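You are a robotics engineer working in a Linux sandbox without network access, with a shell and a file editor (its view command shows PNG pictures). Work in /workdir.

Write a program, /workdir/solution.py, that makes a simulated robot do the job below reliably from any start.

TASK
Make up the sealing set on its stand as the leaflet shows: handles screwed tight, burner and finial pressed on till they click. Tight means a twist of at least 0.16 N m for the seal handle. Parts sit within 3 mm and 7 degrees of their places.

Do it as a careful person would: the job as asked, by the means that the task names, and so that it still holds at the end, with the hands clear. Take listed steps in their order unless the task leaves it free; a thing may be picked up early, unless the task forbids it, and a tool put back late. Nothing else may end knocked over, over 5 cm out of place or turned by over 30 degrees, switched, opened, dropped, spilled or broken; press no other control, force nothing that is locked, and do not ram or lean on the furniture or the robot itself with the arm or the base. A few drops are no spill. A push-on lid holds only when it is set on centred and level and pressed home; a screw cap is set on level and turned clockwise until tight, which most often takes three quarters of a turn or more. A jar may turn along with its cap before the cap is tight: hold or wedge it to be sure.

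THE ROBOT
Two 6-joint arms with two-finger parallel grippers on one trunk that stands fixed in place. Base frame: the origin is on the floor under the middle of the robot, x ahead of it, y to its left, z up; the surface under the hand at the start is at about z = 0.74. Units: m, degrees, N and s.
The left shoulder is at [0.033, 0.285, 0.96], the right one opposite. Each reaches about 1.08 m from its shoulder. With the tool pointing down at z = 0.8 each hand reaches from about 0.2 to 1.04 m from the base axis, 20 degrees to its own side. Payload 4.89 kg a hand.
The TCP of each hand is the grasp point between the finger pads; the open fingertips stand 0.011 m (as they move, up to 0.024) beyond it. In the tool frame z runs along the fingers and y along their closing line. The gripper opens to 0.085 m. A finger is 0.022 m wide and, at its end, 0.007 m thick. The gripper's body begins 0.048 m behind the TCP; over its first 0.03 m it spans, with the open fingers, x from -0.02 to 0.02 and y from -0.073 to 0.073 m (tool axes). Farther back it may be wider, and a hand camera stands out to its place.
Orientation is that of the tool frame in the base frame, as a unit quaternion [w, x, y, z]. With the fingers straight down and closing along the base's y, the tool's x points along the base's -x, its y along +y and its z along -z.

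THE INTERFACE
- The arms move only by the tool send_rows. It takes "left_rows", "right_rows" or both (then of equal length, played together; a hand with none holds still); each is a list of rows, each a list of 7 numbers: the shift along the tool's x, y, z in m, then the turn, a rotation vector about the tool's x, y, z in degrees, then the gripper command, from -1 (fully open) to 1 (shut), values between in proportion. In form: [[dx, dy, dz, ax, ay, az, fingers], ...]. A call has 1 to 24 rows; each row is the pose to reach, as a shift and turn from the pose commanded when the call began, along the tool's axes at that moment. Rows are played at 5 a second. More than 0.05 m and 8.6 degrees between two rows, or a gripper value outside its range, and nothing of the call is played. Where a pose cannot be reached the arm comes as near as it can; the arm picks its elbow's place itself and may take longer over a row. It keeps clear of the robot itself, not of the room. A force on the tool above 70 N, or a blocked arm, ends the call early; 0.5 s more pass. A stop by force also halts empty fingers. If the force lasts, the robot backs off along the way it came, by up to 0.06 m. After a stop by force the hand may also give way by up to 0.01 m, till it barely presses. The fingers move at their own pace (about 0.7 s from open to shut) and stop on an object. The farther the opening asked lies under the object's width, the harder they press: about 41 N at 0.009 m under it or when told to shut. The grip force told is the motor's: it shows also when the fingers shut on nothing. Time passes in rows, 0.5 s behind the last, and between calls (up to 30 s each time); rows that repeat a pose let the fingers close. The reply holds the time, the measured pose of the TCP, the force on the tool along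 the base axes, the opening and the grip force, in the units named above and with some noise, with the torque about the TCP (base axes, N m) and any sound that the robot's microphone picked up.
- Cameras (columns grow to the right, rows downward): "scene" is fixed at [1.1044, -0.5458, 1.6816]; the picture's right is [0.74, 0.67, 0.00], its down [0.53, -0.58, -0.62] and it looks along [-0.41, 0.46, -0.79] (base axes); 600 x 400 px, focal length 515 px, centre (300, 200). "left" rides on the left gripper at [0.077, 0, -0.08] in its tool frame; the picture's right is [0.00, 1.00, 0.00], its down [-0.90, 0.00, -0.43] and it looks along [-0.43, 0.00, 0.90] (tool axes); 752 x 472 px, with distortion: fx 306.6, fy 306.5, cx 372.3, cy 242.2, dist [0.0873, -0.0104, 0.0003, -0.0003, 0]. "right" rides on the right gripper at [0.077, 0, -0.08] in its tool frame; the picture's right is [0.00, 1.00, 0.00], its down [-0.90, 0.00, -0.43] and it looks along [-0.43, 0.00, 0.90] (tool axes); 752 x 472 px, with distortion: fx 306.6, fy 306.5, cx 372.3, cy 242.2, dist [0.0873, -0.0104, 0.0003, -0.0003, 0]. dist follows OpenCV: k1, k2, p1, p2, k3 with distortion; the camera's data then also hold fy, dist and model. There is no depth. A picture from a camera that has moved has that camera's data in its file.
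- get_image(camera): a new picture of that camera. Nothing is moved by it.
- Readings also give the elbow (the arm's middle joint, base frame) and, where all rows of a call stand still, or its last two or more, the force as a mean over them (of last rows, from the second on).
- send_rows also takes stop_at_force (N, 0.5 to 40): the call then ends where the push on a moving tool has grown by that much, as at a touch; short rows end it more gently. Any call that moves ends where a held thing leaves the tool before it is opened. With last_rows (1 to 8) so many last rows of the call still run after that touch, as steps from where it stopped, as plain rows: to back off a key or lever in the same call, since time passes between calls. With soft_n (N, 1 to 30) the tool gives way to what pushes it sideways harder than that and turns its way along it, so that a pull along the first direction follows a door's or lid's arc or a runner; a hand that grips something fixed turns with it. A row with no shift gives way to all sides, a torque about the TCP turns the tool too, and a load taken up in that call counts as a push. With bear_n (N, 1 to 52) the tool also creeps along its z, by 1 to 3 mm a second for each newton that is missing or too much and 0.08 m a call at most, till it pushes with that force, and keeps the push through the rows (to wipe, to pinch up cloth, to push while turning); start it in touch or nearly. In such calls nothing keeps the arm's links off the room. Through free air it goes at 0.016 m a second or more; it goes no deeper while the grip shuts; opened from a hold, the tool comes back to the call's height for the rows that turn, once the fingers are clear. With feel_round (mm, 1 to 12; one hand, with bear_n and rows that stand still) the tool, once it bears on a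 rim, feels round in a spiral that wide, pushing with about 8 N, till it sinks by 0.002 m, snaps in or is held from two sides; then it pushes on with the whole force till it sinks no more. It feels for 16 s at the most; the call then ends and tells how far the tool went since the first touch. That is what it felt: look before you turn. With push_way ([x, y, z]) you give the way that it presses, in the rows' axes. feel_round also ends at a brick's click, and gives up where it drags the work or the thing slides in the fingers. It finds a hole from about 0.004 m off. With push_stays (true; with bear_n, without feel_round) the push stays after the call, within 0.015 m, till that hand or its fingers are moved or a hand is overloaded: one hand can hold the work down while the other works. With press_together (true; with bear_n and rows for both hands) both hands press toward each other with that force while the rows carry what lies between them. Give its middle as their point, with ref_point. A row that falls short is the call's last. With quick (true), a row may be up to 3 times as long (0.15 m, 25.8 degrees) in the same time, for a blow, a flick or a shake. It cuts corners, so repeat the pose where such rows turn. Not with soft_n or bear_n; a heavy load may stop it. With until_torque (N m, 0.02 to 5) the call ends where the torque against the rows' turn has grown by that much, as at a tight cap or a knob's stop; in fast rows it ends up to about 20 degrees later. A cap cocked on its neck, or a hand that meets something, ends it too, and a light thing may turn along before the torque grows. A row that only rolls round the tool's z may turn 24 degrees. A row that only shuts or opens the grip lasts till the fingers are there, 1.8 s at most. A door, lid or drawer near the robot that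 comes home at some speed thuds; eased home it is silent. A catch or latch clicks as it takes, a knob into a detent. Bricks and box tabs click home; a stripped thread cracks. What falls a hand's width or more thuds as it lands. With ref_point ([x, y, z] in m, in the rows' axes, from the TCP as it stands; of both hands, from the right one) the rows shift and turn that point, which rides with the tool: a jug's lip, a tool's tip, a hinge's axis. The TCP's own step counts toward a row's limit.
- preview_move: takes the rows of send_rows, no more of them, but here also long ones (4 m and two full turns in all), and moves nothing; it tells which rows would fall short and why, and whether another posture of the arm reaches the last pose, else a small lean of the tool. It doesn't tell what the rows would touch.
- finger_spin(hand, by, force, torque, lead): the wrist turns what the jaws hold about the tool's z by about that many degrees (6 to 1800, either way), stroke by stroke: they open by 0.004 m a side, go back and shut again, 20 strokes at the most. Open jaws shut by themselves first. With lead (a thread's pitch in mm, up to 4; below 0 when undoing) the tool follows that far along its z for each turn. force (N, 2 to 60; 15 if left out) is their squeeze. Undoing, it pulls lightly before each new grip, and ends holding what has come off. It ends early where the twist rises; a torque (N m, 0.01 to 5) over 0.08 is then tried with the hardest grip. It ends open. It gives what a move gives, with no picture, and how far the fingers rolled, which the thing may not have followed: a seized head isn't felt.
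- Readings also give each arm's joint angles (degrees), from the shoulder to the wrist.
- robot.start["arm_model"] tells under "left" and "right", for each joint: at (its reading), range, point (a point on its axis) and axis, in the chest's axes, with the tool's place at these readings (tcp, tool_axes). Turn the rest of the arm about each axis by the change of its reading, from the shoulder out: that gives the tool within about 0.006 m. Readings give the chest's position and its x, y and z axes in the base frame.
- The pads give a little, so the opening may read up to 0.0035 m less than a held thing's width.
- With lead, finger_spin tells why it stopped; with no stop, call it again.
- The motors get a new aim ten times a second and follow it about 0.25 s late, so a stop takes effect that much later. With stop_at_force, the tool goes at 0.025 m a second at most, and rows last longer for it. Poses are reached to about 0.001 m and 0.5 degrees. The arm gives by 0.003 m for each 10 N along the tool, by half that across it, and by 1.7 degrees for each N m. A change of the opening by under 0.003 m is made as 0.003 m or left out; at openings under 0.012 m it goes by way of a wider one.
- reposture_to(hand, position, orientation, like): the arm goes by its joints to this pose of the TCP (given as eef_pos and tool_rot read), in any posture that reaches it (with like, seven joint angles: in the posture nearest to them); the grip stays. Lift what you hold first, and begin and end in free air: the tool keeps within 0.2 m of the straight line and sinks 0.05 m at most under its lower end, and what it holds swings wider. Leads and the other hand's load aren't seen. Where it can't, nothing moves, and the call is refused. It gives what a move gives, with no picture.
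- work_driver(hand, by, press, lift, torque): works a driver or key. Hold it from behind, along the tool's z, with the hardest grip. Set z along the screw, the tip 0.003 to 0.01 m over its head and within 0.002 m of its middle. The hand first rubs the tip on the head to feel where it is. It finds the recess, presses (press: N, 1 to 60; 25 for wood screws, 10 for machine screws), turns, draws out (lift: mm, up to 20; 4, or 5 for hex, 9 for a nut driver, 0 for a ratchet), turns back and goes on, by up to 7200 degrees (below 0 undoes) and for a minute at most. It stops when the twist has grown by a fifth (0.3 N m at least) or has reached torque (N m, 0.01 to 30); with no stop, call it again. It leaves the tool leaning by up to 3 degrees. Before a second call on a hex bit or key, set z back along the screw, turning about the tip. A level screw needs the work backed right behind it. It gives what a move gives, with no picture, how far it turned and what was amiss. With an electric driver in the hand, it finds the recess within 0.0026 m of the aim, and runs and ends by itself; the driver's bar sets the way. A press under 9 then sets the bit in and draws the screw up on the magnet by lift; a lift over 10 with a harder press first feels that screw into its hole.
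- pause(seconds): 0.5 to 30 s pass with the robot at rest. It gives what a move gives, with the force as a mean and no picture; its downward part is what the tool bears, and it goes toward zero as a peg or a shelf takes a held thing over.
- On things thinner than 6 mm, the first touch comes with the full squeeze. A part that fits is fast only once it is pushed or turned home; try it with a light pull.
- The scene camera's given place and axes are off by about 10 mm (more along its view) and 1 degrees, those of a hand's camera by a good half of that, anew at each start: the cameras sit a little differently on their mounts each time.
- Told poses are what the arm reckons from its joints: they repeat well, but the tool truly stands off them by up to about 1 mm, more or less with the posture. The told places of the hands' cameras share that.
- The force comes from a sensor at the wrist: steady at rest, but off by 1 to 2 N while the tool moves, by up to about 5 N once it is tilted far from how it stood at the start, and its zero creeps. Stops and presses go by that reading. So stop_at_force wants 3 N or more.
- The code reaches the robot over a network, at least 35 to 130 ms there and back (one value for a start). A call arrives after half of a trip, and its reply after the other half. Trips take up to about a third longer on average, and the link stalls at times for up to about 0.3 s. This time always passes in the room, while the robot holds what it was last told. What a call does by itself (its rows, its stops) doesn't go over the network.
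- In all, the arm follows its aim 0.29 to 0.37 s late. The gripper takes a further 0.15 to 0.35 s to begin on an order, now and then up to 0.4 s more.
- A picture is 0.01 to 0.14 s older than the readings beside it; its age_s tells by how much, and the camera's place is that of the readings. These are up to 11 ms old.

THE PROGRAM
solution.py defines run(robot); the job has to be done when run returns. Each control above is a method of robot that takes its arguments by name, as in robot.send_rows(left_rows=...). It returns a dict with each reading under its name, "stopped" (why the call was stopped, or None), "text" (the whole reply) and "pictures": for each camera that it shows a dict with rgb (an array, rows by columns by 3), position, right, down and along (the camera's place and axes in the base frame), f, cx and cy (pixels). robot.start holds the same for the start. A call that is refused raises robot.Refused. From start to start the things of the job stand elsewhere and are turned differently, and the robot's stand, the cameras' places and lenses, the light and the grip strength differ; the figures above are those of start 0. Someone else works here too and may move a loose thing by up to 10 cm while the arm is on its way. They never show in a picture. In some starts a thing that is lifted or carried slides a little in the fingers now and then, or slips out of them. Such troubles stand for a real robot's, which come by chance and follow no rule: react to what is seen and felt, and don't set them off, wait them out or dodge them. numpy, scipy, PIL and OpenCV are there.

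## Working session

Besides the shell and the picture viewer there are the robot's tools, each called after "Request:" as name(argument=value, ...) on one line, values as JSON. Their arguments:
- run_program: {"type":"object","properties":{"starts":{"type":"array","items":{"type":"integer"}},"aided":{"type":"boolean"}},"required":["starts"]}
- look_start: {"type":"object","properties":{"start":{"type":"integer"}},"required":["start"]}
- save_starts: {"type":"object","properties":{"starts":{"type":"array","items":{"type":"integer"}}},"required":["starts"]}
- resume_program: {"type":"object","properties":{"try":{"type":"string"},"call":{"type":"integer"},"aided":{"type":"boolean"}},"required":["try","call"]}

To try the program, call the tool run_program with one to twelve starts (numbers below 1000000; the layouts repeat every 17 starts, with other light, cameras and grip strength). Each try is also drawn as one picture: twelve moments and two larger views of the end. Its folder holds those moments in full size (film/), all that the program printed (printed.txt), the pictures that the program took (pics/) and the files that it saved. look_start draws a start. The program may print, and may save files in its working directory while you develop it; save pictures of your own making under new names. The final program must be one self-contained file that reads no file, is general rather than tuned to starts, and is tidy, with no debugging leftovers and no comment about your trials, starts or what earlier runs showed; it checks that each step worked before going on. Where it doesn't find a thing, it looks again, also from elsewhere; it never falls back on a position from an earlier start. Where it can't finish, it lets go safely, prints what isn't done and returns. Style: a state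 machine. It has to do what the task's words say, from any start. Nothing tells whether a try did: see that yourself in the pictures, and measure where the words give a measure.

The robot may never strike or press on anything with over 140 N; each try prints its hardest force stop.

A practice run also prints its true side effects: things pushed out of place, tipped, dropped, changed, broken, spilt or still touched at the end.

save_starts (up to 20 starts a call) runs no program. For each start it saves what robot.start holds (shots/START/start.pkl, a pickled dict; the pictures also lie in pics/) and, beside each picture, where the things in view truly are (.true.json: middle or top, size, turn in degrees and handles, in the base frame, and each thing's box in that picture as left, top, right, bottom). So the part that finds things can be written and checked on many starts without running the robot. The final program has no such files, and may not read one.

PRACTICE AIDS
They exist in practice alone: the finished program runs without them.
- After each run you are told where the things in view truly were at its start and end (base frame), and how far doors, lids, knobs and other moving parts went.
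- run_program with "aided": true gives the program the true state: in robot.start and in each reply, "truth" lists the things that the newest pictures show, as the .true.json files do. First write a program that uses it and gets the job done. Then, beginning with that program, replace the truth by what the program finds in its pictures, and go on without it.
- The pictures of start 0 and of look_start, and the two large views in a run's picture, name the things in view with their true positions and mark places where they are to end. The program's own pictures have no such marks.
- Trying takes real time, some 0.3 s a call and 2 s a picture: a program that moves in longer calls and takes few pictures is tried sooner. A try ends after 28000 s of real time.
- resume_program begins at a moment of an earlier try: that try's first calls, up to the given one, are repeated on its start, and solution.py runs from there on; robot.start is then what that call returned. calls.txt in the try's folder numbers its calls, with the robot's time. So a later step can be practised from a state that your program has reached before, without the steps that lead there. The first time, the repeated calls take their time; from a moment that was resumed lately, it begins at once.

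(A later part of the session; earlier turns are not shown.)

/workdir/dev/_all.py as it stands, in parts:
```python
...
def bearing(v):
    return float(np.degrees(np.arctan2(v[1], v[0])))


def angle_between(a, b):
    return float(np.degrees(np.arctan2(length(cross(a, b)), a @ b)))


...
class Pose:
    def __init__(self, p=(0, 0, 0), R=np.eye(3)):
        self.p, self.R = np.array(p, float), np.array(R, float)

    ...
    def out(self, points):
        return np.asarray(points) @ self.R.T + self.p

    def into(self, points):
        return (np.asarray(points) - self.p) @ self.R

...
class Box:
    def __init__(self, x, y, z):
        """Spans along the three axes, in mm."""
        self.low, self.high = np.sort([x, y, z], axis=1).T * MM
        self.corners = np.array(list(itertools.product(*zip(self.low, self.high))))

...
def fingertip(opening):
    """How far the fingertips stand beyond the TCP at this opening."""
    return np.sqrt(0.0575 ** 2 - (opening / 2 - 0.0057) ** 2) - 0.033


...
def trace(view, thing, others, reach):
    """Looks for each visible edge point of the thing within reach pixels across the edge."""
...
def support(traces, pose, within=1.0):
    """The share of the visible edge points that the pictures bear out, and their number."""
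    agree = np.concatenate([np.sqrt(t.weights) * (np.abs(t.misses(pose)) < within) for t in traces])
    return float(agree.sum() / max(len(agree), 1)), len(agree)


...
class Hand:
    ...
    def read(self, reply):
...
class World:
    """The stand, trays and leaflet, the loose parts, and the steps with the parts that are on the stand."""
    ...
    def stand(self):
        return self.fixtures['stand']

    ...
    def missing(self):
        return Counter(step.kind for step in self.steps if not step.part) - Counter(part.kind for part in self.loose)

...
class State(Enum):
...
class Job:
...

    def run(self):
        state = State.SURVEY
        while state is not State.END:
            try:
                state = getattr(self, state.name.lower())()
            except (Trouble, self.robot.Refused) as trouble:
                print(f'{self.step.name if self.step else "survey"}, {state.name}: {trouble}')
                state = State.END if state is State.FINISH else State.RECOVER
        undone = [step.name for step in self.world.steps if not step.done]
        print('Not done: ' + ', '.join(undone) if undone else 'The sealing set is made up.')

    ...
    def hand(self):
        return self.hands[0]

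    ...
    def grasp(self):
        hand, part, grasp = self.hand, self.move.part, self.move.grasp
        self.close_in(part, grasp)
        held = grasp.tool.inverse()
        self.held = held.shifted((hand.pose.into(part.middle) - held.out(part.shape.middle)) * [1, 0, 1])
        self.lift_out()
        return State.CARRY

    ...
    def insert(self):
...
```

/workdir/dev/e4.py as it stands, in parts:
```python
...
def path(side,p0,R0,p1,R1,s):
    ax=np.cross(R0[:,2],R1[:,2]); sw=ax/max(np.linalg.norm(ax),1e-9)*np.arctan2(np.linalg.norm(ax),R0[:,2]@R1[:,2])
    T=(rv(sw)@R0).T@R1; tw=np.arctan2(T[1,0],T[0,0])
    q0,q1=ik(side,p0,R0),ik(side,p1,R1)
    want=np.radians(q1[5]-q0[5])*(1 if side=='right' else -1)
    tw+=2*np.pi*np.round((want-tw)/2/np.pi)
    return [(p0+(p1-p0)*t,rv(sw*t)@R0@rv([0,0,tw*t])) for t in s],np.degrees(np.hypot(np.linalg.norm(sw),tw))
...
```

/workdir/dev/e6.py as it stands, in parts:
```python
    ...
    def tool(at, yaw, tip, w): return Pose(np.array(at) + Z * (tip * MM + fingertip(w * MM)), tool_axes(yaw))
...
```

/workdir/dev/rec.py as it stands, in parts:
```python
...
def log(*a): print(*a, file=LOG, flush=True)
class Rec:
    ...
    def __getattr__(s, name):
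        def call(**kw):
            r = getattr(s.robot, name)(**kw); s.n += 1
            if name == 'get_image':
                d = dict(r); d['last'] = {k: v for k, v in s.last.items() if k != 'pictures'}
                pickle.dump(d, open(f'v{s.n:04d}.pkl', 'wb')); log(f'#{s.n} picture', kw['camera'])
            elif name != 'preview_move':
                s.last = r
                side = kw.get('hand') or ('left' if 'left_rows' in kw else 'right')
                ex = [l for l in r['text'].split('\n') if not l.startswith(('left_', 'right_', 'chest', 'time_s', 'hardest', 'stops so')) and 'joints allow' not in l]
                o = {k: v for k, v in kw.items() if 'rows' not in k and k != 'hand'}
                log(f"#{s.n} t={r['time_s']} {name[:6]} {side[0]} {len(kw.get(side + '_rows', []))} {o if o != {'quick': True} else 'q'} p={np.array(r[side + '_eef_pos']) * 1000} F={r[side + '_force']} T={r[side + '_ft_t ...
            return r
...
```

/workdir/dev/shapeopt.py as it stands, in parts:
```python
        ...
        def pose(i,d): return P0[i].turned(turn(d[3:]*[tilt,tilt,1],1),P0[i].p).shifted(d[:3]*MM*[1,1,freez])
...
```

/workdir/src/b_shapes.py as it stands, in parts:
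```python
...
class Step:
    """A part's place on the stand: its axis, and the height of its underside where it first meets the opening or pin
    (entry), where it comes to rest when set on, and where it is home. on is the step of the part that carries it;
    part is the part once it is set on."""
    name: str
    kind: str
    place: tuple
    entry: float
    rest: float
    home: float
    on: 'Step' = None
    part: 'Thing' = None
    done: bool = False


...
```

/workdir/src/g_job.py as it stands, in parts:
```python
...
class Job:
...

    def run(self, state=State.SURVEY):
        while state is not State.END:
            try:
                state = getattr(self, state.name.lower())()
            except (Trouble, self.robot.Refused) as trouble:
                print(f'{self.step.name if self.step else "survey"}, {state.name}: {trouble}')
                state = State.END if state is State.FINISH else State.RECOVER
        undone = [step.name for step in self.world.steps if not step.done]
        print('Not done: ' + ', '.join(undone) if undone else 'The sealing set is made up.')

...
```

```bash
cd /workdir && cat > dev/ckpt.py <<'EOF'
import pickle, io, enum
NS = {}
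def rebuild(name): return NS[name].__new__(NS[name])
class P(pickle.Pickler):
    def persistent_id(s, o):
        n = type(o).__name__
        if n == 'Rec': return ('robot',)
        if n in ('Shape', 'Part'): return ('shape', next(k for k, v in NS['SHAPES'].items() if v is o))
        if n == 'State': return ('state', o.name)
    def reducer_override(s, o):
        n = type(o).__name__
        if not isinstance(o, type) and NS.get(n) is type(o) and type(o).__module__ == NS['Pose'].__module__:
            return rebuild, ('Job' if n == 'DevJob' else n,), dict(o.__dict__)
        return NotImplemented
class U(pickle.Unpickler):
    def persistent_load(s, k):
        return s.robot if k[0] == 'robot' else NS['SHAPES'][k[1]] if k[0] == 'shape' else NS['State'][k[1]]
def save(o, f):
    with open(f, 'wb') as h: P(h, 4).dump(o)
def load(f, robot=None):
    u = U(open(f, 'rb')); u.robot = robot; return u.load()
EOF
cat > dev/hook.py <<'EOF'


# ---- dev hook
import sys, os, json, traceback
sys.path.insert(0, '/workdir/dev')
import ckpt
ckpt.NS = globals()
def _pp(p): return f'{p.p * 1000} tilt {angle_between(p.R[:, 2], Z):.1f} az {bearing(p.R[:, 2]):.0f} yaw {bearing(p.R[:, 0]):.1f}'
def _wrap(owner, name, say):
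    f = getattr(owner, name) if owner else globals()[name]
    def g(*a, **k):
        t0 = time.process_time(); before = [x.pose for x in a if isinstance(x, Thing)]
        r = f(*a, **k)
        m = say(r, before, *a, **k)
        if m: log(f'   {name} {time.process_time() - t0:.1f}s:', m)
        return r
    if owner: setattr(owner, name, g)
    else: globals()[name] = g
_quiet = [0]
def _search(self, *a, _f=World.search):
    _quiet[0] = 1; t0 = time.process_time(); n = len(self.loose); _f(self, *a); _quiet[0] = 0
    log(f'   search {time.process_time() - t0:.1f}s missing', dict(self.missing()))
    for t in self.loose[n:]: log('      ', t.kind, _pp(t.pose))
World.search = _search
_wrap(World, 'settle', lambda r, b, w, part, *a, **k: None if _quiet[0] else f'{part.kind} like {r if r is None else round(r, 2)} d={(part.pose.p - b[0].p) * 1000} tilt {part.tilt:.0f}')
_wrap(World, 'fit_seated', lambda r, b, w, part, *a, **k: f'{part.kind} like {r if r is None else round(r, 2)} d={(part.pose.p - b[0].p) * 1000} at {w.stand.pose.into(part.pose.p) * 1000}')
_wrap(World, 'refit_stand', lambda r, b, w, *a: f'{r} {_pp(w.stand.pose)}')
_wrap(World, 'find_tray', lambda r, b, w, kind, *a: f'{kind} {r} {_pp(w.fixtures[kind].pose) if kind in w.fixtures else None}')
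_wrap(World, 'find_leaflet', lambda r, b, w, *a: _pp(w.fixtures['leaflet'].pose))
_wrap(None, 'calibrate', lambda r, b, stand, views: f'{r} {views[0].camera.mount} {_pp(stand.pose)} wood {views[0].camera.wood}')
_wrap(None, 'fit_held', lambda r, b, part, held, view, others: f'd={(r.out(part.shape.middle) - held.out(part.shape.middle)) * 1000} turn={Rotation.from_matrix(r.R @ held.R.T).as_rotvec(degrees=True)} sup={support([trace(view, part, others, 1.5)], part.pose)}')
def _move(m, *a):
    tip = m.grasp.tool.out(Z * fingertip(m.grasp.width)) * 1000
    return f'{m.hand.side} cost {m.cost:.1f} pitch {angle_between(m.grasp.tool.R[:, 2], -Z):.0f} tip {tip} open {m.grasp.opening * 1000:.1f} final {m.final} pick {_pp(m.pick)} goal {_pp(m.goal)}'
for _n in ('plan_step', 'plan_aside', 'plan_fastening'): _wrap(None, _n, _move)
_print = print
def print(*a, **k):
    _print(*a, **k)
    if 'file' not in k: log('!!!', *a)
CONF = json.load(open('/workdir/dev/conf.json'))
class DevJob(Job):
    def __getattribute__(self, name):
        f = object.__getattribute__(self, name)
        if name.upper() in State.__members__ and sys._getframe(1).f_code.co_name == 'run':
            def g():
                n = self.robot.n
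                log(f'== {name.upper()} [{self.step.name if self.step else ""}] after call {n}')
                if not os.path.exists(f'ck{n:04d}.pkl'): ckpt.save((name, dict(self.__dict__)), f'ck{n:04d}.pkl')
                if self.step and CONF.get('until') and self.step.name.startswith(CONF['until']): raise SystemExit
                return f()
            return g
        return f
def run(robot):
    rec = Rec(robot)
    if 'scene' in robot.start.get('pictures', {}): pickle.dump(dict(robot.start), open('start.pkl', 'wb'))
    job = DevJob.__new__(DevJob)
    try:
        if robot.start.get('time_s', 0) > 0:
            name, job.__dict__ = ckpt.load(CONF['resume'], rec)
            rec.n = int(CONF['resume'][-8:-4])
            job.run(State[name.upper()])
        else:
            job.__init__(rec); job.run()
    except SystemExit: pass
    except Exception: print(traceback.format_exc()[-900:])
    ckpt.save(('end', dict(job.__dict__)), 'ckend.pkl')
    print('time', rec.last['time_s'], 'calls', rec.n)
EOF
echo '{}' > dev/conf.json
cat > dev/build.sh <<'EOF'
#!/bin/bash
# build.sh        -> dev build with logging;  build.sh final -> plain
cd /workdir
if [ "$1" = final ]; then cat src/*.py > solution.py; else cat src/*.py dev/rec.py dev/hook.py > solution.py; fi
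python -c "import ast;ast.parse(open('solution.py').read())" && wc -l solution.py
EOF
chmod +x dev/build.sh
python - <<'EOF'
p='/workdir/src/g_job.py'; s=open(p).read()
s=s.replace("""    def run(self):
        state = State.SURVEY
        while""","""    def run(self, state=State.SURVEY):
        while""")
open(p,'w').write(s)
p='/workdir/dev/rec.py'; s=open(p).read()
s=s.replace("v{s.n:03d}","v{s.n:04d}")
open(p,'w').write(s)
EOF
cat dev/vs.py; dev/build.sh
# dry run of the survey against a fake robot to catch plain errors
cat > dev/fake.py <<'EOF'
import sys,os; sys.path.insert(0,'/workdir/dev'); os.makedirs('/tmp/fk',exist_ok=True); os.chdir('/tmp/fk')
import importlib.util,pickle
spec=importlib.util.spec_from_file_location('solution','/workdir/solution.py'); m=importlib.util.module_from_spec(spec); spec.loader.exec_module(m)
print('imports')
EOF
python dev/fake.py; python -m pyflakes dev/_all.py 2>&1 | head
```

```text
"""vs.py run ids... [-c x0,y0,x1,y1] [-z zoom] [-n cols]: sheet of recorded views"""
import sys,pickle,cv2,numpy as np,glob
a=sys.argv[1:]; opt={'-c':'0,0,752,472','-z':'1','-n':'0'}
for k in list(opt):
    if k in a: i=a.index(k); opt[k]=a[i+1]; del a[i:i+2]
x0,y0,x1,y1=map(int,opt['-c'].split(',')); z=float(opt['-z']); ims=[]
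for n in a[1:]:
    d=pickle.load(open(f'/workdir/runs/{a[0]}/v{int(n):03d}.pkl','rb')); im=list(d['pictures'].values())[0]['rgb'][:,:,::-1]
    c=np.zeros((472,752,3),np.uint8); c[:im.shape[0],:im.shape[1]]=im
    im=cv2.resize(c[y0:y1,x0:x1],None,fx=z,fy=z,interpolation=cv2.INTER_CUBIC); cv2.putText(im,n,(3,16),0,.6,(255,0,255),2); ims.append(im)
n=int(opt['-n']) or max(1,min(len(ims),1900//ims[0].shape[1])); ims+=[ims[0]*0]*(-len(ims)%n)
cv2.imwrite('/workdir/dev/img/t.png',np.vstack([np.hstack(ims[i:i+n]) for i in range(0,len(ims),n)]))
2016 solution.py
python3.13: No module named pyflakesTraceback (most recent call last):
  File "/workdir/dev/fake.py", line 3, in <module>
    spec=importlib.util.spec_from_file_location('solution','/workdir/solution.py'); m=importlib.util.module_from_spec(spec); spec.loader.exec_module(m)
                                                                                                                             ~~~~~~~~~~~~~~~~~~~~~~~^^^
  File "<frozen importlib._bootstrap_external>", line 1023, in exec_module
  File "<frozen importlib._bootstrap>", line 488, in _call_with_frames_removed
  File "/workdir/solution.py", line 367, in <module>
    @dataclass
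     ^^^^^^^^^
    return wrap(cls)
    return _process_class(cls, init, repr, eq, order, unsafe_hash,
                          frozen, match_args, kw_only, slots,
                          weakref_slot)
    and _is_type(type, cls, dataclasses, dataclasses.KW_ONLY,
        ~~~~~~~~^^^^^^^^^^^^^^^^^^^^^^^^^^^^^^^^^^^^^^^^^^^^^
                 _is_kw_only))):
                 ^^^^^^^^^^^^
    ns = sys.modules.get(cls.__module__).__dict__
         ^^^^^^^^^^^^^^^^^^^^^^^^^^^^^^^^^^^^^^^^
AttributeError: 'NoneType' object has no attribute '__dict__'. Did you mean: '__dir__'?
```

```bash
cd /workdir && sed -i "s/    on: 'Step' = None/    on: object = None/; s/    part: 'Thing' = None/    part: Thing = None/" src/b_shapes.py && sed -i 's/v{int(n):03d}/v{int(n):04d}/' dev/vs.py && dev/build.sh && python dev/fake.py && echo '{"until": "ferrule 2"}' > dev/conf.json
```

```text
2016 solution.py
imports
```

Request:
run_program(starts=[14,1])

```text
start 14: the program ran to its end; ended at 162 s after 91 calls; force stops 0; side effects: none; picture: runs/013_start14/film.png
truly, at the start (base frame, m): sealing stand middle [0.746, -0.068, 0.777], turned 90.0 degrees; seal die middle [0.813, -0.393, 0.769], turned 96.0 degrees; seal ferrule middle [0.747, -0.393, 0.751], turned 90.0 degrees; seal die middle [0.813, -0.333, 0.769], turned 85.0 degrees; seal ferrule middle [0.747, -0.333, 0.751], turned 90.0 degrees; seal die middle [0.751, -0.28, 0.769], turned -171.0 degrees; seal ferrule middle [0.634, -0.222, 0.746], turned -7.0 degrees; spirit lamp middle [0.723, 0.144, 0.769], turned 90.0 degrees; lamp snuffer middle [0.723, 0.264, 0.758], turned 90.0 degrees; ribbon spool middle [0.801, 0.211, 0.753], turned 90.0 degrees; ribbon spool middle [0.88, 0.27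, 0.748], turned -39.0 degrees; wax baton middle [0.652, 0.265, 0.79], turned 90.0 degrees; wax baton middle [0.652, 0.181, 0.79], turned 90.0 degrees; wax baton middle [0.652, 0.139, 0.79], turned 90.0 degrees; wax baton middle [0.652, 0.223, 0.79], turned 90.0 degrees; seal handle middle [0.68, -0.393, 0.779], turned 90.0 degrees
truly, at the end (base frame, m): sealing stand middle [0.746, -0.068, 0.777], turned 90.0 degrees; seal die middle [0.701, -0.043, 0.779], turned 90.0 degrees; seal ferrule middle [0.747, -0.393, 0.751], turned 90.0 degrees; seal die middle [0.701, -0.166, 0.778], turned 90.0 degrees; seal ferrule middle [0.701, -0.167, 0.786], turned 106.0 degrees; seal die middle [0.702, -0.105, 0.779], turned -180.0 degrees; seal ferrule middle [0.634, -0.222, 0.746], turned -7.0 degrees; spirit lamp middle [0.723, 0.144, 0.769], turned 90.0 degrees; lamp snuffer middle [0.723, 0.264, 0.758], turned 90.0 degrees; ribbon spool middle [0.801, 0.211, 0.753], turned 90.0 degrees; ribbon spool middle [0.88, 0.27, 0.748], turned -39.0 degrees; wax baton middle [0.652, 0.265, 0.79], turned 90.0 degrees; wax baton middle [0.652, 0.181, 0.79], turned 90.0 degrees; wax baton middle [0.652, 0.139, 0.79], turned 90.0 degrees; wax baton middle [0.652, 0.223, 0.79], turned 90.0 degrees; seal handle middle [0.68, -0.393, 0.779], turned 90.0 degrees
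time 161.4 calls 91

start 1: the program ran to its end; ended at 192 s after 105 calls; force stops 0; side effects: none; picture: runs/013_start1/film.png
truly, at the start (base frame, m): sealing stand middle [0.677, -0.092, 0.777], turned 0.0 degrees; seal die middle [0.744, -0.428, 0.769], turned 97.0 degrees; seal ferrule middle [0.678, -0.429, 0.751], turned 91.0 degrees; seal die middle [0.743, -0.368, 0.769], turned 86.0 degrees; seal ferrule middle [0.677, -0.369, 0.751], turned 91.0 degrees; seal die middle [0.742, -0.308, 0.769], turned 94.0 degrees; seal ferrule middle [0.676, -0.309, 0.751], turned 91.0 degrees; spirit lamp middle [0.663, 0.102, 0.769], turned 93.0 degrees; lamp snuffer middle [0.642, 0.227, 0.758], turned 91.0 degrees; ribbon spool middle [0.721, 0.176, 0.753], turned 91.0 degrees; ribbon spool middle [0.734, 0.303, 0.748], turned 25.0 degrees; wax baton middle [0.571, 0.227, 0.79], turned 91.0 degrees; wax baton middle [0.573, 0.143, 0.79], turned 91.0 degrees; wax baton middle [0.574, 0.101, 0.79], turned 91.0 degrees; wax baton middle [0.572, 0.185, 0.79], turned 91.0 degrees; seal handle middle [0.61, -0.431, 0.779], turned 91.0 degrees
truly, at the end (base frame, m): sealing stand middle [0.677, -0.092, 0.777], turned 0.0 degrees; seal die middle [0.703, -0.048, 0.779], turned 91.0 degrees; seal ferrule middle [0.722, -0.35, 0.751], turned 102.0 degrees; seal die middle [0.579, -0.048, 0.778], turned 91.0 degrees; seal ferrule middle [0.677, -0.369, 0.751], turned 91.0 degrees; seal die middle [0.64, -0.047, 0.779], turned 91.0 degrees; seal ferrule middle [0.579, -0.048, 0.786], turned 122.0 degrees; spirit lamp middle [0.663, 0.102, 0.769], turned 93.0 degrees; lamp snuffer middle [0.642, 0.227, 0.758], turned 91.0 degrees;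 ribbon spool middle [0.721, 0.176, 0.753], turned 91.0 degrees; ribbon spool middle [0.734, 0.303, 0.748], turned 25.0 degrees; wax baton middle [0.571, 0.227, 0.79], turned 91.0 degrees; wax baton middle [0.573, 0.143, 0.79], turned 91.0 degrees; wax baton middle [0.574, 0.101, 0.79], turned 91.0 degrees; wax baton middle [0.572, 0.185, 0.79], turned 91.0 degrees; seal handle middle [0.61, -0.431, 0.779], turned 91.0 degrees
ferrule 1, GRASP: the fingers shut to 0 mm, not on the part
time 191.9 calls 105
```

```bash
cd /workdir && cut -c1-230 runs/013_start1/log.txt | grep -v "picture" | sed -n '1,400p' | grep -vE "^#[0-9]+ t=.* q p=" | cut -c1-200
```

```text
== SURVEY [] after call 0
   find_tray 0.0s: seal tray False [ 673.43 -369.97  740.  ] tilt 0.0 az 0 yaw 2.6
   find_leaflet 0.2s: [ 511.   -347.01  740.  ] tilt 60.0 az -1 yaw 89.4
   calibrate 0.2s: True [-0.12  1.83 -4.54 -0.33  0.2  -0.37] [677.19 -92.59 739.93] tilt 0.0 az 0 yaw 0.7 wood [234.46 202.72 147.95]
   find_tray 0.1s: seal tray True [ 677.01 -369.33  740.  ] tilt 0.0 az 0 yaw 1.6
   find_leaflet 0.4s: [ 509.46 -346.43  740.  ] tilt 60.0 az -0 yaw 89.9
   find_tray 0.0s: lamp tray False [662.49 166.16 740.  ] tilt 0.0 az 0 yaw 1.0
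   calibrate 0.2s: True [-1.67 -2.58 -9.24 -0.05 -0.14 -0.39] [677.12 -91.99 740.01] tilt 0.0 az 0 yaw 0.3 wood [234.62 191.32 134.8 ]
   find_tray 0.1s: lamp tray True [655.16 165.97 740.  ] tilt 0.0 az 0 yaw 1.2
   search 18.1s missing {}
       green spool [720.79 176.27 745.  ] tilt 0.0 az 0 yaw 0.0
       red spool [733.54 303.14 740.  ] tilt 0.0 az 0 yaw 0.0
       ferrule [ 678.75 -429.46  745.  ] tilt 0.0 az 0 yaw 0.0
       lamp [662.48 101.77 745.  ] tilt 0.0 az 0 yaw 0.0
       ferrule [ 677.05 -369.55  745.  ] tilt 0.0 az 0 yaw 0.0
       handle [ 607.53 -310.21  745.  ] tilt 0.0 az 0 yaw 0.0
       finial [788.6  308.01 740.  ] tilt 0.0 az 0 yaw 0.0
       ferrule [ 675.39 -309.59  745.  ] tilt 0.0 az 0 yaw 0.0
       die [ 744.93 -427.56  745.  ] tilt 0.0 az 0 yaw 6.9
       handle [ 610.88 -431.48  745.  ] tilt 0.0 az 0 yaw 0.0
       die [ 743.14 -367.67  745.  ] tilt 0.0 az 0 yaw -3.5
       die [ 741.36 -307.66  745.  ] tilt 0.0 az 0 yaw 5.4
       snuffer [641.73 227.64 745.  ] tilt 0.0 az 0 yaw 0.0
       burner [643.04 170.75 745.  ] tilt 0.0 az 0 yaw 0.0
       green baton [573.49 102.03 745.  ] tilt 0.0 az 0 yaw 2.1
       red baton [570.53 227.03 745.  ] tilt 0.0 az 0 yaw 3.4
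       red baton [572.7  143.21 745.  ] tilt 0.0 az 0 yaw 1.3
       blue baton [571.  184.9 745. ] tilt 0.0 az 0 yaw 6.5
       handle [ 535.6  -266.23  750.65] tilt 86.0 az 18 yaw 17.7
== CHOOSE [] after call 38
== PLAN [die 1] after call 38
   plan_step 3.8s: right cost 5.4 pitch 0 tip [ 0.  0. 18.] open 35.0 final True pick [ 743.14 -367.67  745.  ] tilt 0.0 az 0 yaw -3.5 goal [578.9  -47.49 754.01] tilt 0.0 az 0 yaw 0.3
== APPROACH [die 1] after call 38
   settle 0.0s: die like 0.96 d=[ 0.08 -0.5   0.  ] tilt 0
   settle 0.0s: ferrule like 0.95 d=[ 0.06 -0.47  0.  ] tilt 0
   settle 0.0s: ferrule like 0.99 d=[ 0.02 -0.41  0.  ] tilt 0
   settle 0.0s: ferrule like 0.95 d=[ 0.01 -0.44  0.  ] tilt 0
   settle 0.0s: die like 0.96 d=[-0.06 -0.39  0.  ] tilt 0
   settle 0.0s: die like 0.96 d=[-0. -0.  0.] tilt 0
   settle 0.0s: die like 0.94 d=[ 0.04 -0.47  0.  ] tilt 0
== GRASP [die 1] after call 41
#43 t=83.0 send_r r 11 {'stop_at_force': 5} p=[ 743.6 -367.8  787. ] F=[0.5, -0.3, -0.1] T=[0.05, 0.07, 0.0] w=35.3/0.1
#44 t=84.3 send_r r 1 {} p=[ 743.6 -367.8  787. ] F=[0.8, -0.1, -0.4] T=[0.05, 0.11, 0.0] w=26.0/51.1
== CARRY [die 1] after call 45
   fit_held 0.0s: d=[ 0.01 -0.03  0.65] turn=[ 0.02  0.01 -0.13] sup=(0.9115646481513977, 147)
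   refit_stand 0.0s: True [677.53 -91.91 740.01] tilt 0.0 az 0 yaw 0.7
== INSERT [die 1] after call 47
#49 t=94.0 send_r r 8 {'stop_at_force': 4} p=[579.4 -47.8 796.1] F=[0.1, -0.2, -0.3] T=[0.02, -0.01, 0.0] w=26.0/50.9 stopped in row 8 (right hand): the force on the tool changed by as much as was ask
#50 t=95.3 send_r r 1 {} p=[579.4 -47.8 796.1] F=[0.4, -0.3, -0.2] T=[0.05, 0.03, 0.0] w=35.3/0.1
== CHECK [die 1] after call 51
   fit_seated 0.0s: die like 0.95 d=[ 0.05  0.04 -0.17] at [-97.76  45.45  13.83]
== CHOOSE [die 1] after call 52
== PLAN [die 2] after call 52
   plan_step 1.8s: right cost 3.9 pitch 0 tip [ 0.  0. 18.] open 35.0 final True pick [ 741.41 -308.13  745.  ] tilt 0.0 az 0 yaw 5.6 goal [640.96 -47.37 754.01] tilt 0.0 az 0 yaw 0.7
== APPROACH [die 2] after call 52
   settle 0.0s: die like 0.93 d=[ 0.6  -0.09  0.  ] tilt 0
   settle 0.0s: ferrule like 0.93 d=[0.59 0.08 0.  ] tilt 0
   settle 0.0s: ferrule like 0.98 d=[0.59 0.1  0.  ] tilt 0
   settle 0.0s: die like 0.93 d=[0.01 0.   0.  ] tilt 0
== GRASP [die 2] after call 54
#56 t=106.3 send_r r 11 {'stop_at_force': 5} p=[ 741.5 -308.2  787.1] F=[0.2, 0.1, -0.3] T=[0.0, 0.02, -0.02] w=35.3/0.1
#57 t=107.8 send_r r 1 {} p=[ 741.6 -308.1  787.2] F=[0.5, 0.4, -0.3] T=[-0.04, 0.02, -0.01] w=26.0/50.7
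== CARRY [die 2] after call 58
   fit_held 0.0s: d=[ 0.03 -0.01  0.83] turn=[-0.01  0.01 -0.14] sup=(0.8979591727256775, 147)
   refit_stand 0.0s: True [677.42 -92.25 740.01] tilt 0.0 az 0 yaw 0.7
== INSERT [die 2] after call 60
#62 t=116.6 send_r r 8 {'stop_at_force': 4} p=[640.5 -47.7 796.1] F=[0.3, 0.1, 0.1] T=[0.01, 0.0, 0.01] w=26.0/50.6 stopped in row 8 (right hand): the force on the tool changed by as much as was asked
#63 t=117.7 send_r r 1 {} p=[640.4 -47.7 796.1] F=[0.2, -0.3, -0.2] T=[0.06, -0.01, 0.01] w=35.3/0.2
== CHECK [die 2] after call 64
   fit_seated 0.0s: die like 0.93 d=[-0.08 -0.03 -1.15] at [-35.91  44.99  12.85]
== CHOOSE [die 2] after call 65
== PLAN [die 3] after call 65
   plan_step 1.3s: right cost 3.9 pitch 0 tip [ 0.  0. 18.] open 35.0 final True pick [ 744.87 -427.96  745.  ] tilt 0.0 az 0 yaw 6.8 goal [702.83 -46.92 754.01] tilt 0.0 az 0 yaw 0.7
== APPROACH [die 3] after call 65
   settle 0.0s: die like 0.93 d=[-0.14 -0.08  0.  ] tilt 0
   settle 0.0s: ferrule like 0.98 d=[-0.16  0.04  0.  ] tilt 0
   settle 0.0s: ferrule like 0.95 d=[-0.72 -0.02  0.  ] tilt 0
   settle 0.0s: die like 0.93 d=[-0.  0.  0.] tilt 0
== GRASP [die 3] after call 67
#69 t=128.4 send_r r 11 {'stop_at_force': 5} p=[ 744.9 -428.1  787.8] F=[-0.4, -0.3, 0.1] T=[0.05, -0.06, 0.0] w=35.3/0.0
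#70 t=129.7 send_r r 1 {} p=[ 745.  -428.1  787.9] F=[0.3, -0.3, 0.1] T=[0.0, 0.0, 0.0] w=26.0/50.3
== CARRY [die 3] after call 71
   fit_held 0.0s: d=[0.02 0.   0.68] turn=[ 0.08  0.02 -0.23] sup=(0.918367326259613, 147)
   refit_stand 0.0s: True [677.24 -92.96 740.01] tilt 0.0 az 0 yaw 0.7
== INSERT [die 3] after call 73
#75 t=138.8 send_r r 8 {'stop_at_force': 4} p=[703.8 -47.9 796.9] F=[-0.2, -0.4, 0.4] T=[0.06, -0.06, -0.01] w=26.0/51.4 stopped in row 8 (right hand): the force on the tool changed by as much as was 
#76 t=140.1 send_r r 1 {} p=[703.  -47.1 796.7] F=[-0.1, -0.3, -0.4] T=[0.03, -0.02, 0.01] w=35.3/0.0
== CHECK [die 3] after call 77
   fit_seated 0.0s: die like 0.89 d=[-0.12 -0.14 -0.93] at [26.66 44.64 13.07]
== CHOOSE [die 3] after call 78
== PLAN [ferrule 1] after call 78
   plan_step 2.9s: right cost 4.6 pitch 0 tip [0. 0. 4.] open 30.0 final True pick [ 678.65 -429.89  745.  ] tilt 0.0 az 0 yaw -15.0 goal [578.9  -48.77 780.01] tilt 0.0 az 0 yaw 30.7
== APPROACH [ferrule 1] after call 78
   settle 0.0s: ferrule like 0.95 d=[-0.42  0.38  0.  ] tilt 0
   settle 0.0s: ferrule like 0.95 d=[-0.  0.  0.] tilt 0
   settle 0.0s: ferrule like 0.93 d=[-0.46  0.37  0.  ] tilt 0
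   settle 0.0s: handle like 0.87 d=[-0.89  0.06  0.  ] tilt 0
== GRASP [ferrule 1] after call 80
#82 t=152.9 send_r r 14 {'stop_at_force': 5} p=[ 678.4 -429.8  773.4] F=[0.1, -0.8, 0.0] T=[0.11, 0.0, 0.01] w=30.0/0.1
#83 t=154.4 send_r r 1 {} p=[ 678.4 -429.9  773.3] F=[0.3, -0.4, -0.1] T=[0.06, 0.03, 0.01] w=0.0/38.0
!!! ferrule 1, GRASP: the fingers shut to 0 mm, not on the part
== RECOVER [ferrule 1] after call 83
#84 t=155.6 send_r r 2 {} p=[ 678.4 -429.9  773.3] F=[0.1, -0.7, 0.0] T=[0.09, 0.0, 0.01] w=0.0/38.5
#85 t=157.3 send_r r 1 {} p=[ 678.4 -429.9  773.3] F=[-0.1, -0.3, 0.0] T=[0.05, -0.04, 0.01] w=8.1/0.1
== FIND [ferrule 1] after call 86
   find_tray 0.1s: seal tray True [ 676.57 -369.3   740.  ] tilt 0.0 az 0 yaw 1.6
   settle 0.0s: ferrule like 0.0 d=[0. 0. 0.] tilt 0
   settle 0.0s: ferrule like 0.99 d=[ 0.1  -0.03  0.  ] tilt 0
   settle 0.1s: handle like 0.92 d=[-0.75 -1.15  0.  ] tilt 0
   settle 0.0s: ferrule like 0.97 d=[-1.07  0.36  0.  ] tilt 0
   settle 0.1s: handle like 0.96 d=[ 0.36 -0.12  0.  ] tilt 0
   search 0.3s missing {}
       ferrule [ 721.23 -350.44  745.  ] tilt 0.0 az 0 yaw 0.0
== CHOOSE [ferrule 1] after call 92
== PLAN [ferrule 1] after call 92
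   plan_step 2.9s: right cost 4.6 pitch 0 tip [0. 0. 4.] open 30.0 final True pick [ 674.92 -309.57  745.  ] tilt 0.0 az 0 yaw 0.0 goal [578.9  -48.77 780.01] tilt 0.0 az 0 yaw 30.7
== APPROACH [ferrule 1] after call 92
   settle 0.0s: ferrule like 0.94 d=[0.83 0.18 0.  ] tilt 0
   settle 0.0s: ferrule like 0.94 d=[0.93 0.19 0.  ] tilt 0
   settle 0.0s: handle like 1.0 d=[ 0.67 -0.    0.  ] tilt 0
   settle 0.0s: ferrule like 0.94 d=[0. 0. 0.] tilt 0
   settle 0.0s: ferrule like None d=[0. 0. 0.] tilt 0
== GRASP [ferrule 1] after call 94
#96 t=178.5 send_r r 14 {'stop_at_force': 5} p=[ 675.8 -309.6  773.7] F=[0.0, -0.3, 0.4] T=[0.03, -0.03, -0.01] w=30.0/0.1
#97 t=180.0 send_r r 1 {} p=[ 675.8 -309.7  773.8] F=[-0.1, -0.4, 0.4] T=[0.04, -0.05, -0.01] w=20.7/50.9
== CARRY [ferrule 1] after call 98
   fit_held 0.0s: d=[ 0.01  0.06 -0.02] turn=[ 0.01 -0.01 -0.  ] sup=(0.9523809552192688, 105)
   refit_stand 0.0s: True [677.45 -92.22 740.01] tilt 0.0 az 0 yaw 0.7
   fit_seated 0.0s: die like 0.96 d=[-0.15 -0.09  0.  ] at [-97.92  45.36  14.  ]
== INSERT [ferrule 1] after call 100
#102 t=188.9 send_r r 11 {'stop_at_force': 4} p=[579.  -48.2 808.7] F=[0.3, -0.1, -0.1] T=[0.05, 0.03, -0.02] w=20.7/51.0 stopped in row 11 (right hand): the force on the tool changed by as much as wa
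#103 t=190.4 send_r r 1 {} p=[579.  -48.2 808.7] F=[0.2, -0.2, -0.2] T=[0.05, 0.02, -0.01] w=29.7/0.2
== CHECK [ferrule 1] after call 104
   fit_seated 0.0s: ferrule like 0.99 d=[ 0.14 -0.37  0.26] at [-97.98  44.84  40.26]
== CHOOSE [ferrule 1] after call 105
== PLAN [ferrule 2] after call 105
!!! time 191.9 calls 105
```

View /workdir/runs/013_start1/film.png

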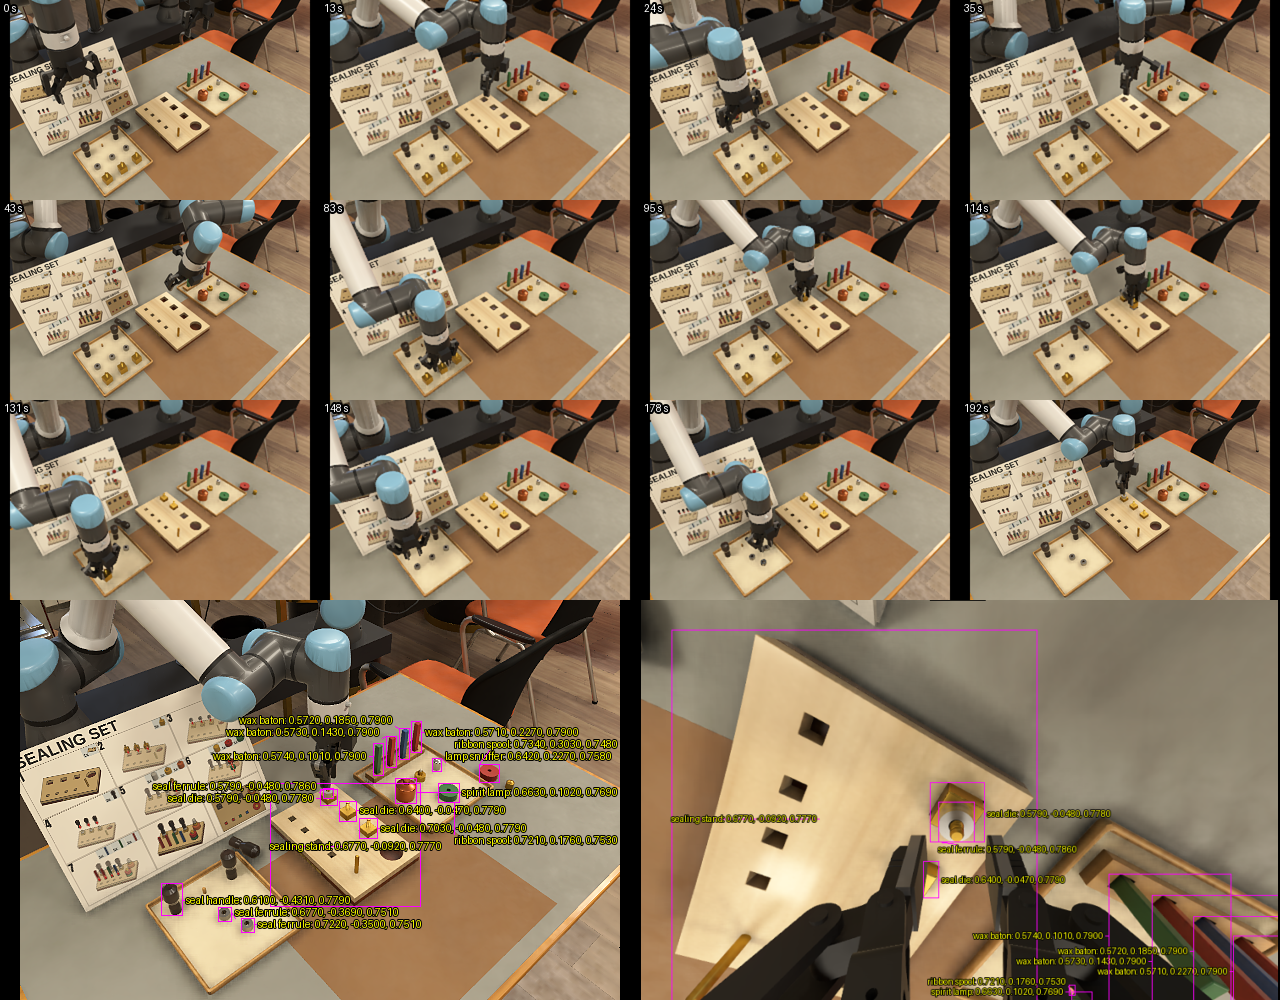

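```bash
cd /workdir && echo '{}' > dev/conf.json && cat > dev/lg.sh <<'EOF'
#!/bin/bash
# lg.sh RUN 'from regex' 'to regex' [a]: log excerpt; a = also travel and settle lines
f=/workdir/runs/$1/log.txt
sed -n "/$2/,/$3/p" $f | grep -v "picture" | { if [ "$4" = a ]; then cat; else grep -vE "^#[0-9]+ t=.* q p=.*w=[0-9.]+/[0-9.]+$|^   settle|^== (CHOOSE|PLAN)"; fi; } | sed -E "s/stopped in row ([0-9]+) \((left|right) hand\): the force on the tool changed by as much as was asked.*/STOP\1/; s/send_r //; s/'stop_at_force': /sf/; s/ tilt 0.0 az 0//g; s/ +/ /g; s/'push_way': \[[^]]*\]//" | cut -c1-${W:-210}
EOF
chmod +x dev/lg.sh
```

```text
(no output)
```

Request:
run_program(starts=[14,1,0,12])

```text
start 14: the program ran to its end; ended at 682 s after 338 calls; force stops 0; side effects: none; picture: runs/014_start14/film.png
truly, at the start (base frame, m): sealing stand middle [0.746, -0.068, 0.777], turned 90.0 degrees; seal die middle [0.813, -0.393, 0.769], turned 96.0 degrees; seal ferrule middle [0.747, -0.393, 0.751], turned 90.0 degrees; seal die middle [0.813, -0.333, 0.769], turned 85.0 degrees; seal ferrule middle [0.747, -0.333, 0.751], turned 90.0 degrees; seal die middle [0.751, -0.28, 0.769], turned -171.0 degrees; seal ferrule middle [0.634, -0.222, 0.746], turned -7.0 degrees; spirit lamp middle [0.723, 0.144, 0.769], turned 90.0 degrees; lamp snuffer middle [0.723, 0.264, 0.758], turned 90.0 degrees; ribbon spool middle [0.801, 0.211, 0.753], turned 90.0 degrees; ribbon spool middle [0.88, 0.27, 0.748], turned -39.0 degrees; wax baton middle [0.652, 0.265, 0.79], turned 90.0 degrees; wax baton middle [0.652, 0.181, 0.79], turned 90.0 degrees; wax baton middle [0.652, 0.139, 0.79], turned 90.0 degrees; wax baton middle [0.652, 0.223, 0.79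], turned 90.0 degrees; seal handle middle [0.68, -0.393, 0.779], turned 90.0 degrees
truly, at the end (base frame, m): sealing stand middle [0.746, -0.068, 0.777], turned 90.0 degrees; seal die middle [0.701, -0.042, 0.778], turned 88.0 degrees; seal ferrule middle [0.7, -0.104, 0.786], turned 82.0 degrees; seal die middle [0.701, -0.166, 0.778], turned 88.0 degrees; seal ferrule middle [0.701, -0.166, 0.786], turned 103.0 degrees; seal die middle [0.701, -0.104, 0.778], turned 178.0 degrees; seal ferrule middle [0.701, -0.042, 0.786], turned 80.0 degrees; spirit lamp middle [0.723, 0.144, 0.769], turned 90.0 degrees; lamp snuffer middle [0.723, 0.264, 0.758], turned 90.0 degrees; ribbon spool middle [0.801, 0.211, 0.753], turned 90.0 degrees; ribbon spool middle [0.88, 0.27, 0.748], turned -39.0 degrees; wax baton middle [0.652, 0.265, 0.79], turned 90.0 degrees; wax baton middle [0.652, 0.181, 0.79], turned 90.0 degrees; wax baton middle [0.652, 0.139, 0.79], turned 90.0 degrees; wax baton middle [0.652, 0.223, 0.79], turned 90.0 degrees; seal handle middle [0.701, -0.042, 0.826], turned -90.0 degrees
ferrule 2, GRASP: the fingers shut to 0 mm, not on the part
lamp, APPROACH: a green baton nearby is not where it was
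lamp, APPROACH: a green baton nearby is not where it was
lamp, APPROACH: a green baton nearby is not where it was
lamp, APPROACH: a green baton nearby is not where it was
lamp, APPROACH: a green baton nearby is not where it was
lamp, APPROACH: a green baton nearby is not where it was
lamp, APPROACH: a green baton nearby is not where it was
lamp, APPROACH: a green baton nearby is not where it was
lamp, APPROACH: a green baton nearby is not where it was
Not done: lamp, burner, snuffer, green spool, red spool, finial, baton 1 (red), baton 2 (red), baton 3 (green), baton 4 (blue)
time 682.3 calls 338

start 1: the program ran to its end; ended at 1017 s after 486 calls; force stops 0; side effects: none; picture: runs/014_start1/film.png
truly, at the start (base frame, m): sealing stand middle [0.677, -0.092, 0.777], turned 0.0 degrees; seal die middle [0.744, -0.428, 0.769], turned 97.0 degrees; seal ferrule middle [0.678, -0.429, 0.751], turned 91.0 degrees; seal die middle [0.743, -0.368, 0.769], turned 86.0 degrees; seal ferrule middle [0.677, -0.369, 0.751], turned 91.0 degrees; seal die middle [0.742, -0.308, 0.769], turned 94.0 degrees; seal ferrule middle [0.676, -0.309, 0.751], turned 91.0 degrees; spirit lamp middle [0.663, 0.102, 0.769], turned 93.0 degrees; lamp snuffer middle [0.642, 0.227, 0.758], turned 91.0 degrees; ribbon spool middle [0.721, 0.176, 0.753], turned 91.0 degrees; ribbon spool middle [0.734, 0.303, 0.748], turned 25.0 degrees; wax baton middle [0.571, 0.227, 0.79], turned 91.0 degrees; wax baton middle [0.573, 0.143, 0.79], turned 91.0 degrees; wax baton middle [0.574, 0.101, 0.79], turned 91.0 degrees; wax baton middle [0.572, 0.185, 0.79], turned 91.0 degrees; seal handle middle [0.61, -0.431, 0.779], turned 91.0 degrees
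truly, at the end (base frame, m): sealing stand middle [0.677, -0.092, 0.777], turned 0.0 degrees; seal die middle [0.703, -0.047, 0.778], turned 88.0 degrees; seal ferrule middle [0.579, -0.048, 0.786], turned 142.0 degrees; seal die middle [0.579, -0.048, 0.778], turned 88.0 degrees; seal ferrule middle [0.702, -0.047, 0.786], turned 127.0 degrees; seal die middle [0.641, -0.048, 0.778], turned 88.0 degrees; seal ferrule middle [0.641, -0.047, 0.786], turned 104.0 degrees; spirit lamp middle [0.772, -0.049, 0.778], turned 79.0 degrees; lamp snuffer middle [0.772, -0.05, 0.821], turned 62.0 degrees; ribbon spool middle [0.766, -0.134, 0.776], turned 78.0 degrees; ribbon spool middle [0.765, -0.135, 0.793], turned -98.0 degrees; wax baton middle [0.578, -0.143, 0.799], turned 0.0 degrees; wax baton middle [0.619, -0.143, 0.799], turned 1.0 degrees; wax baton middle [0.661, -0.143, 0.799], turned 90.0 degrees; wax baton middle [0.704, -0.142, 0.799], turned 91.0 degrees; seal handle middle [0.579, -0.048, 0.826], turned -74.0 degrees
ferrule 1, APPROACH: the part is not where it was
ferrule 1, PLAN: no part can be got at
ferrule 1, PLAN: no part can be got at
ferrule 1, PLAN: no part can be got at
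ferrule 1, PLAN: no part can be got at
ferrule 1, PLAN: no part can be got at
ferrule 1, PLAN: no part can be got at
ferrule 1, PLAN: no part can be got at
ferrule 1, PLAN: no part can be got at
Not done: ferrule 1, ferrule 2, ferrule 3, green spool
time 1017.0 calls 486

start 0: the program ran to its end; ended at 1055 s after 549 calls; force stops 0; side effects: none; picture: runs/014_start0/film.png
truly, at the start (base frame, m): sealing stand middle [0.759, -0.035, 0.777], turned -167.0 degrees; seal die middle [0.785, -0.354, 0.769], turned 94.0 degrees; seal ferrule middle [0.72, -0.352, 0.751], turned 88.0 degrees; seal die middle [0.788, -0.294, 0.769], turned 83.0 degrees; seal ferrule middle [0.706, -0.282, 0.751], turned -107.0 degrees; seal die middle [0.79, -0.234, 0.769], turned 91.0 degrees; seal ferrule middle [0.744, -0.246, 0.751], turned -104.0 degrees; spirit lamp middle [0.685, 0.187, 0.769], turned 176.0 degrees; lamp snuffer middle [0.711, 0.305, 0.758], turned 85.0 degrees; ribbon spool middle [0.798, 0.304, 0.753], turned -4.0 degrees; ribbon spool middle [0.778, 0.176, 0.753], turned 85.0 degrees; wax baton middle [0.64, 0.312, 0.79], turned 85.0 degrees; wax baton middle [0.633, 0.229, 0.79], turned 85.0 degrees; wax baton middle [0.629, 0.187, 0.79], turned 85.0 degrees; wax baton middle [0.637, 0.27, 0.79], turned 85.0 degrees; seal handle middle [0.652, -0.349, 0.779], turned 88.0 degrees
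truly, at the end (base frame, m): sealing stand middle [0.759, -0.035, 0.777], turned -167.0 degrees; seal die middle [0.744, -0.085, 0.778], turned 101.0 degrees; seal die middle [0.804, -0.071, 0.778], turned 100.0 degrees; seal ferrule middle [0.864, -0.057, 0.786], turned -102.0 degrees; seal die middle [0.865, -0.057, 0.778], turned 101.0 degrees; seal ferrule middle [0.804, -0.071, 0.786], turned -94.0 degrees; spirit lamp middle [0.677, -0.099, 0.778], turned 157.0 degrees; lamp snuffer middle [0.677, -0.099, 0.821], turned 52.0 degrees; ribbon spool middle [0.663, -0.014, 0.776], turned -111.0 degrees; ribbon spool middle [0.664, -0.013, 0.793], turned 68.0 degrees; wax baton middle [0.803, 0.026, 0.799], turned 13.0 degrees; wax baton middle [0.845, 0.036, 0.799], turned -167.0 degrees; wax baton middle [0.763, 0.017, 0.799], turned 103.0 degrees; wax baton middle [0.723, 0.007, 0.799], turned 103.0 degrees; seal handle middle [0.804, -0.071, 0.826], turned -97.0 degrees; seal handle middle [0.865, -0.057, 0.826], turned -98.0 degrees
survey, SURVEY: the lamp tray is not in sight
die 2, CARRY: the stand is not clearly seen
ferrule 1, FIND: the part is nowhere to be seen
ferrule 1, PLAN: no part can be got at
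ferrule 1, PLAN: no part can be got at
ferrule 1, PLAN: no part can be got at
ferrule 1, PLAN: no part can be got at
ferrule 1, PLAN: no part can be got at
ferrule 1, PLAN: no part can be got at
ferrule 1, PLAN: no part can be got at
ferrule 1, PLAN: no part can be got at
Not done: ferrule 1, ferrule 2, ferrule 3, green spool
time 1055.2 calls 549

start 12: the program ran to its end; ended at 795 s after 382 calls; force stops 0; side effects: none; picture: runs/014_start12/film.png
truly, at the start (base frame, m): sealing stand middle [0.745, -0.02, 0.777], turned 81.0 degrees; seal die middle [0.761, -0.351, 0.769], turned 87.0 degrees; seal ferrule middle [0.696, -0.341, 0.751], turned 81.0 degrees; seal die middle [0.626, -0.29, 0.769], turned 174.0 degrees; seal ferrule middle [0.844, -0.181, 0.746], turned -9.0 degrees; seal die middle [0.76, -0.233, 0.769], turned 179.0 degrees; seal ferrule middle [0.719, -0.199, 0.751], turned 171.0 degrees; spirit lamp middle [0.744, 0.181, 0.769], turned 83.0 degrees; lamp snuffer middle [0.758, 0.3, 0.758], turned 83.0 degrees; ribbon spool middle [0.881, 0.398, 0.748], turned -129.0 degrees; ribbon spool middle [0.821, 0.17, 0.753], turned 83.0 degrees; wax baton middle [0.687, 0.309, 0.79], turned 83.0 degrees; wax baton middle [0.678, 0.225, 0.79], turned 83.0 degrees; wax baton middle [0.673, 0.184, 0.79], turned 83.0 degrees; wax baton middle [0.682, 0.267, 0.79], turned 83.0 degrees; seal handle middle [0.629, -0.331, 0.779], turned 81.0 degrees
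truly, at the end (base frame, m): sealing stand middle [0.745, -0.02, 0.777], turned 81.0 degrees; seal die middle [0.686, -0.11, 0.778], turned 79.0 degrees; seal ferrule middle [0.686, -0.109, 0.786], turned 99.0 degrees; seal die middle [0.705, 0.013, 0.778], turned 79.0 degrees; seal ferrule middle [0.695, -0.048, 0.786], turned -5.0 degrees; seal die middle [0.695, -0.048, 0.778], turned 169.0 degrees; seal ferrule middle [0.705, 0.013, 0.786], turned 123.0 degrees; spirit lamp middle [0.716, 0.08, 0.778], turned 47.0 degrees; lamp snuffer middle [0.758, 0.3, 0.758], turned 83.0 degrees; ribbon spool middle [0.881, 0.398, 0.748], turned -129.0 degrees; ribbon spool middle [0.821, 0.17, 0.753], turned 83.0 degrees; wax baton middle [0.687, 0.309, 0.79], turned 83.0 degrees; wax baton middle [0.678, 0.225, 0.79], turned 83.0 degrees; wax baton middle [0.673, 0.184, 0.79], turned 83.0 degrees; wax baton middle [0.682, 0.267, 0.79], turned 83.0 degrees; seal handle middle [0.686, -0.11, 0.826], turned -106.0 degrees
handle 3, CARRY: the right arm was stopped on its way
burner, APPROACH: a snuffer nearby is not where it was
burner, APPROACH: a snuffer nearby is not where it was
burner, APPROACH: a snuffer nearby is not where it was
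burner, APPROACH: a snuffer nearby is not where it was
burner, APPROACH: a snuffer nearby is not where it was
burner, APPROACH: a snuffer nearby is not where it was
burner, APPROACH: a snuffer nearby is not where it was
burner, APPROACH: a snuffer nearby is not where it was
burner, APPROACH: a snuffer nearby is not where it was
Not done: burner, snuffer, green spool, red spool, finial, baton 1 (red), baton 2 (red), baton 3 (green), baton 4 (blue)
time 794.6 calls 382
```

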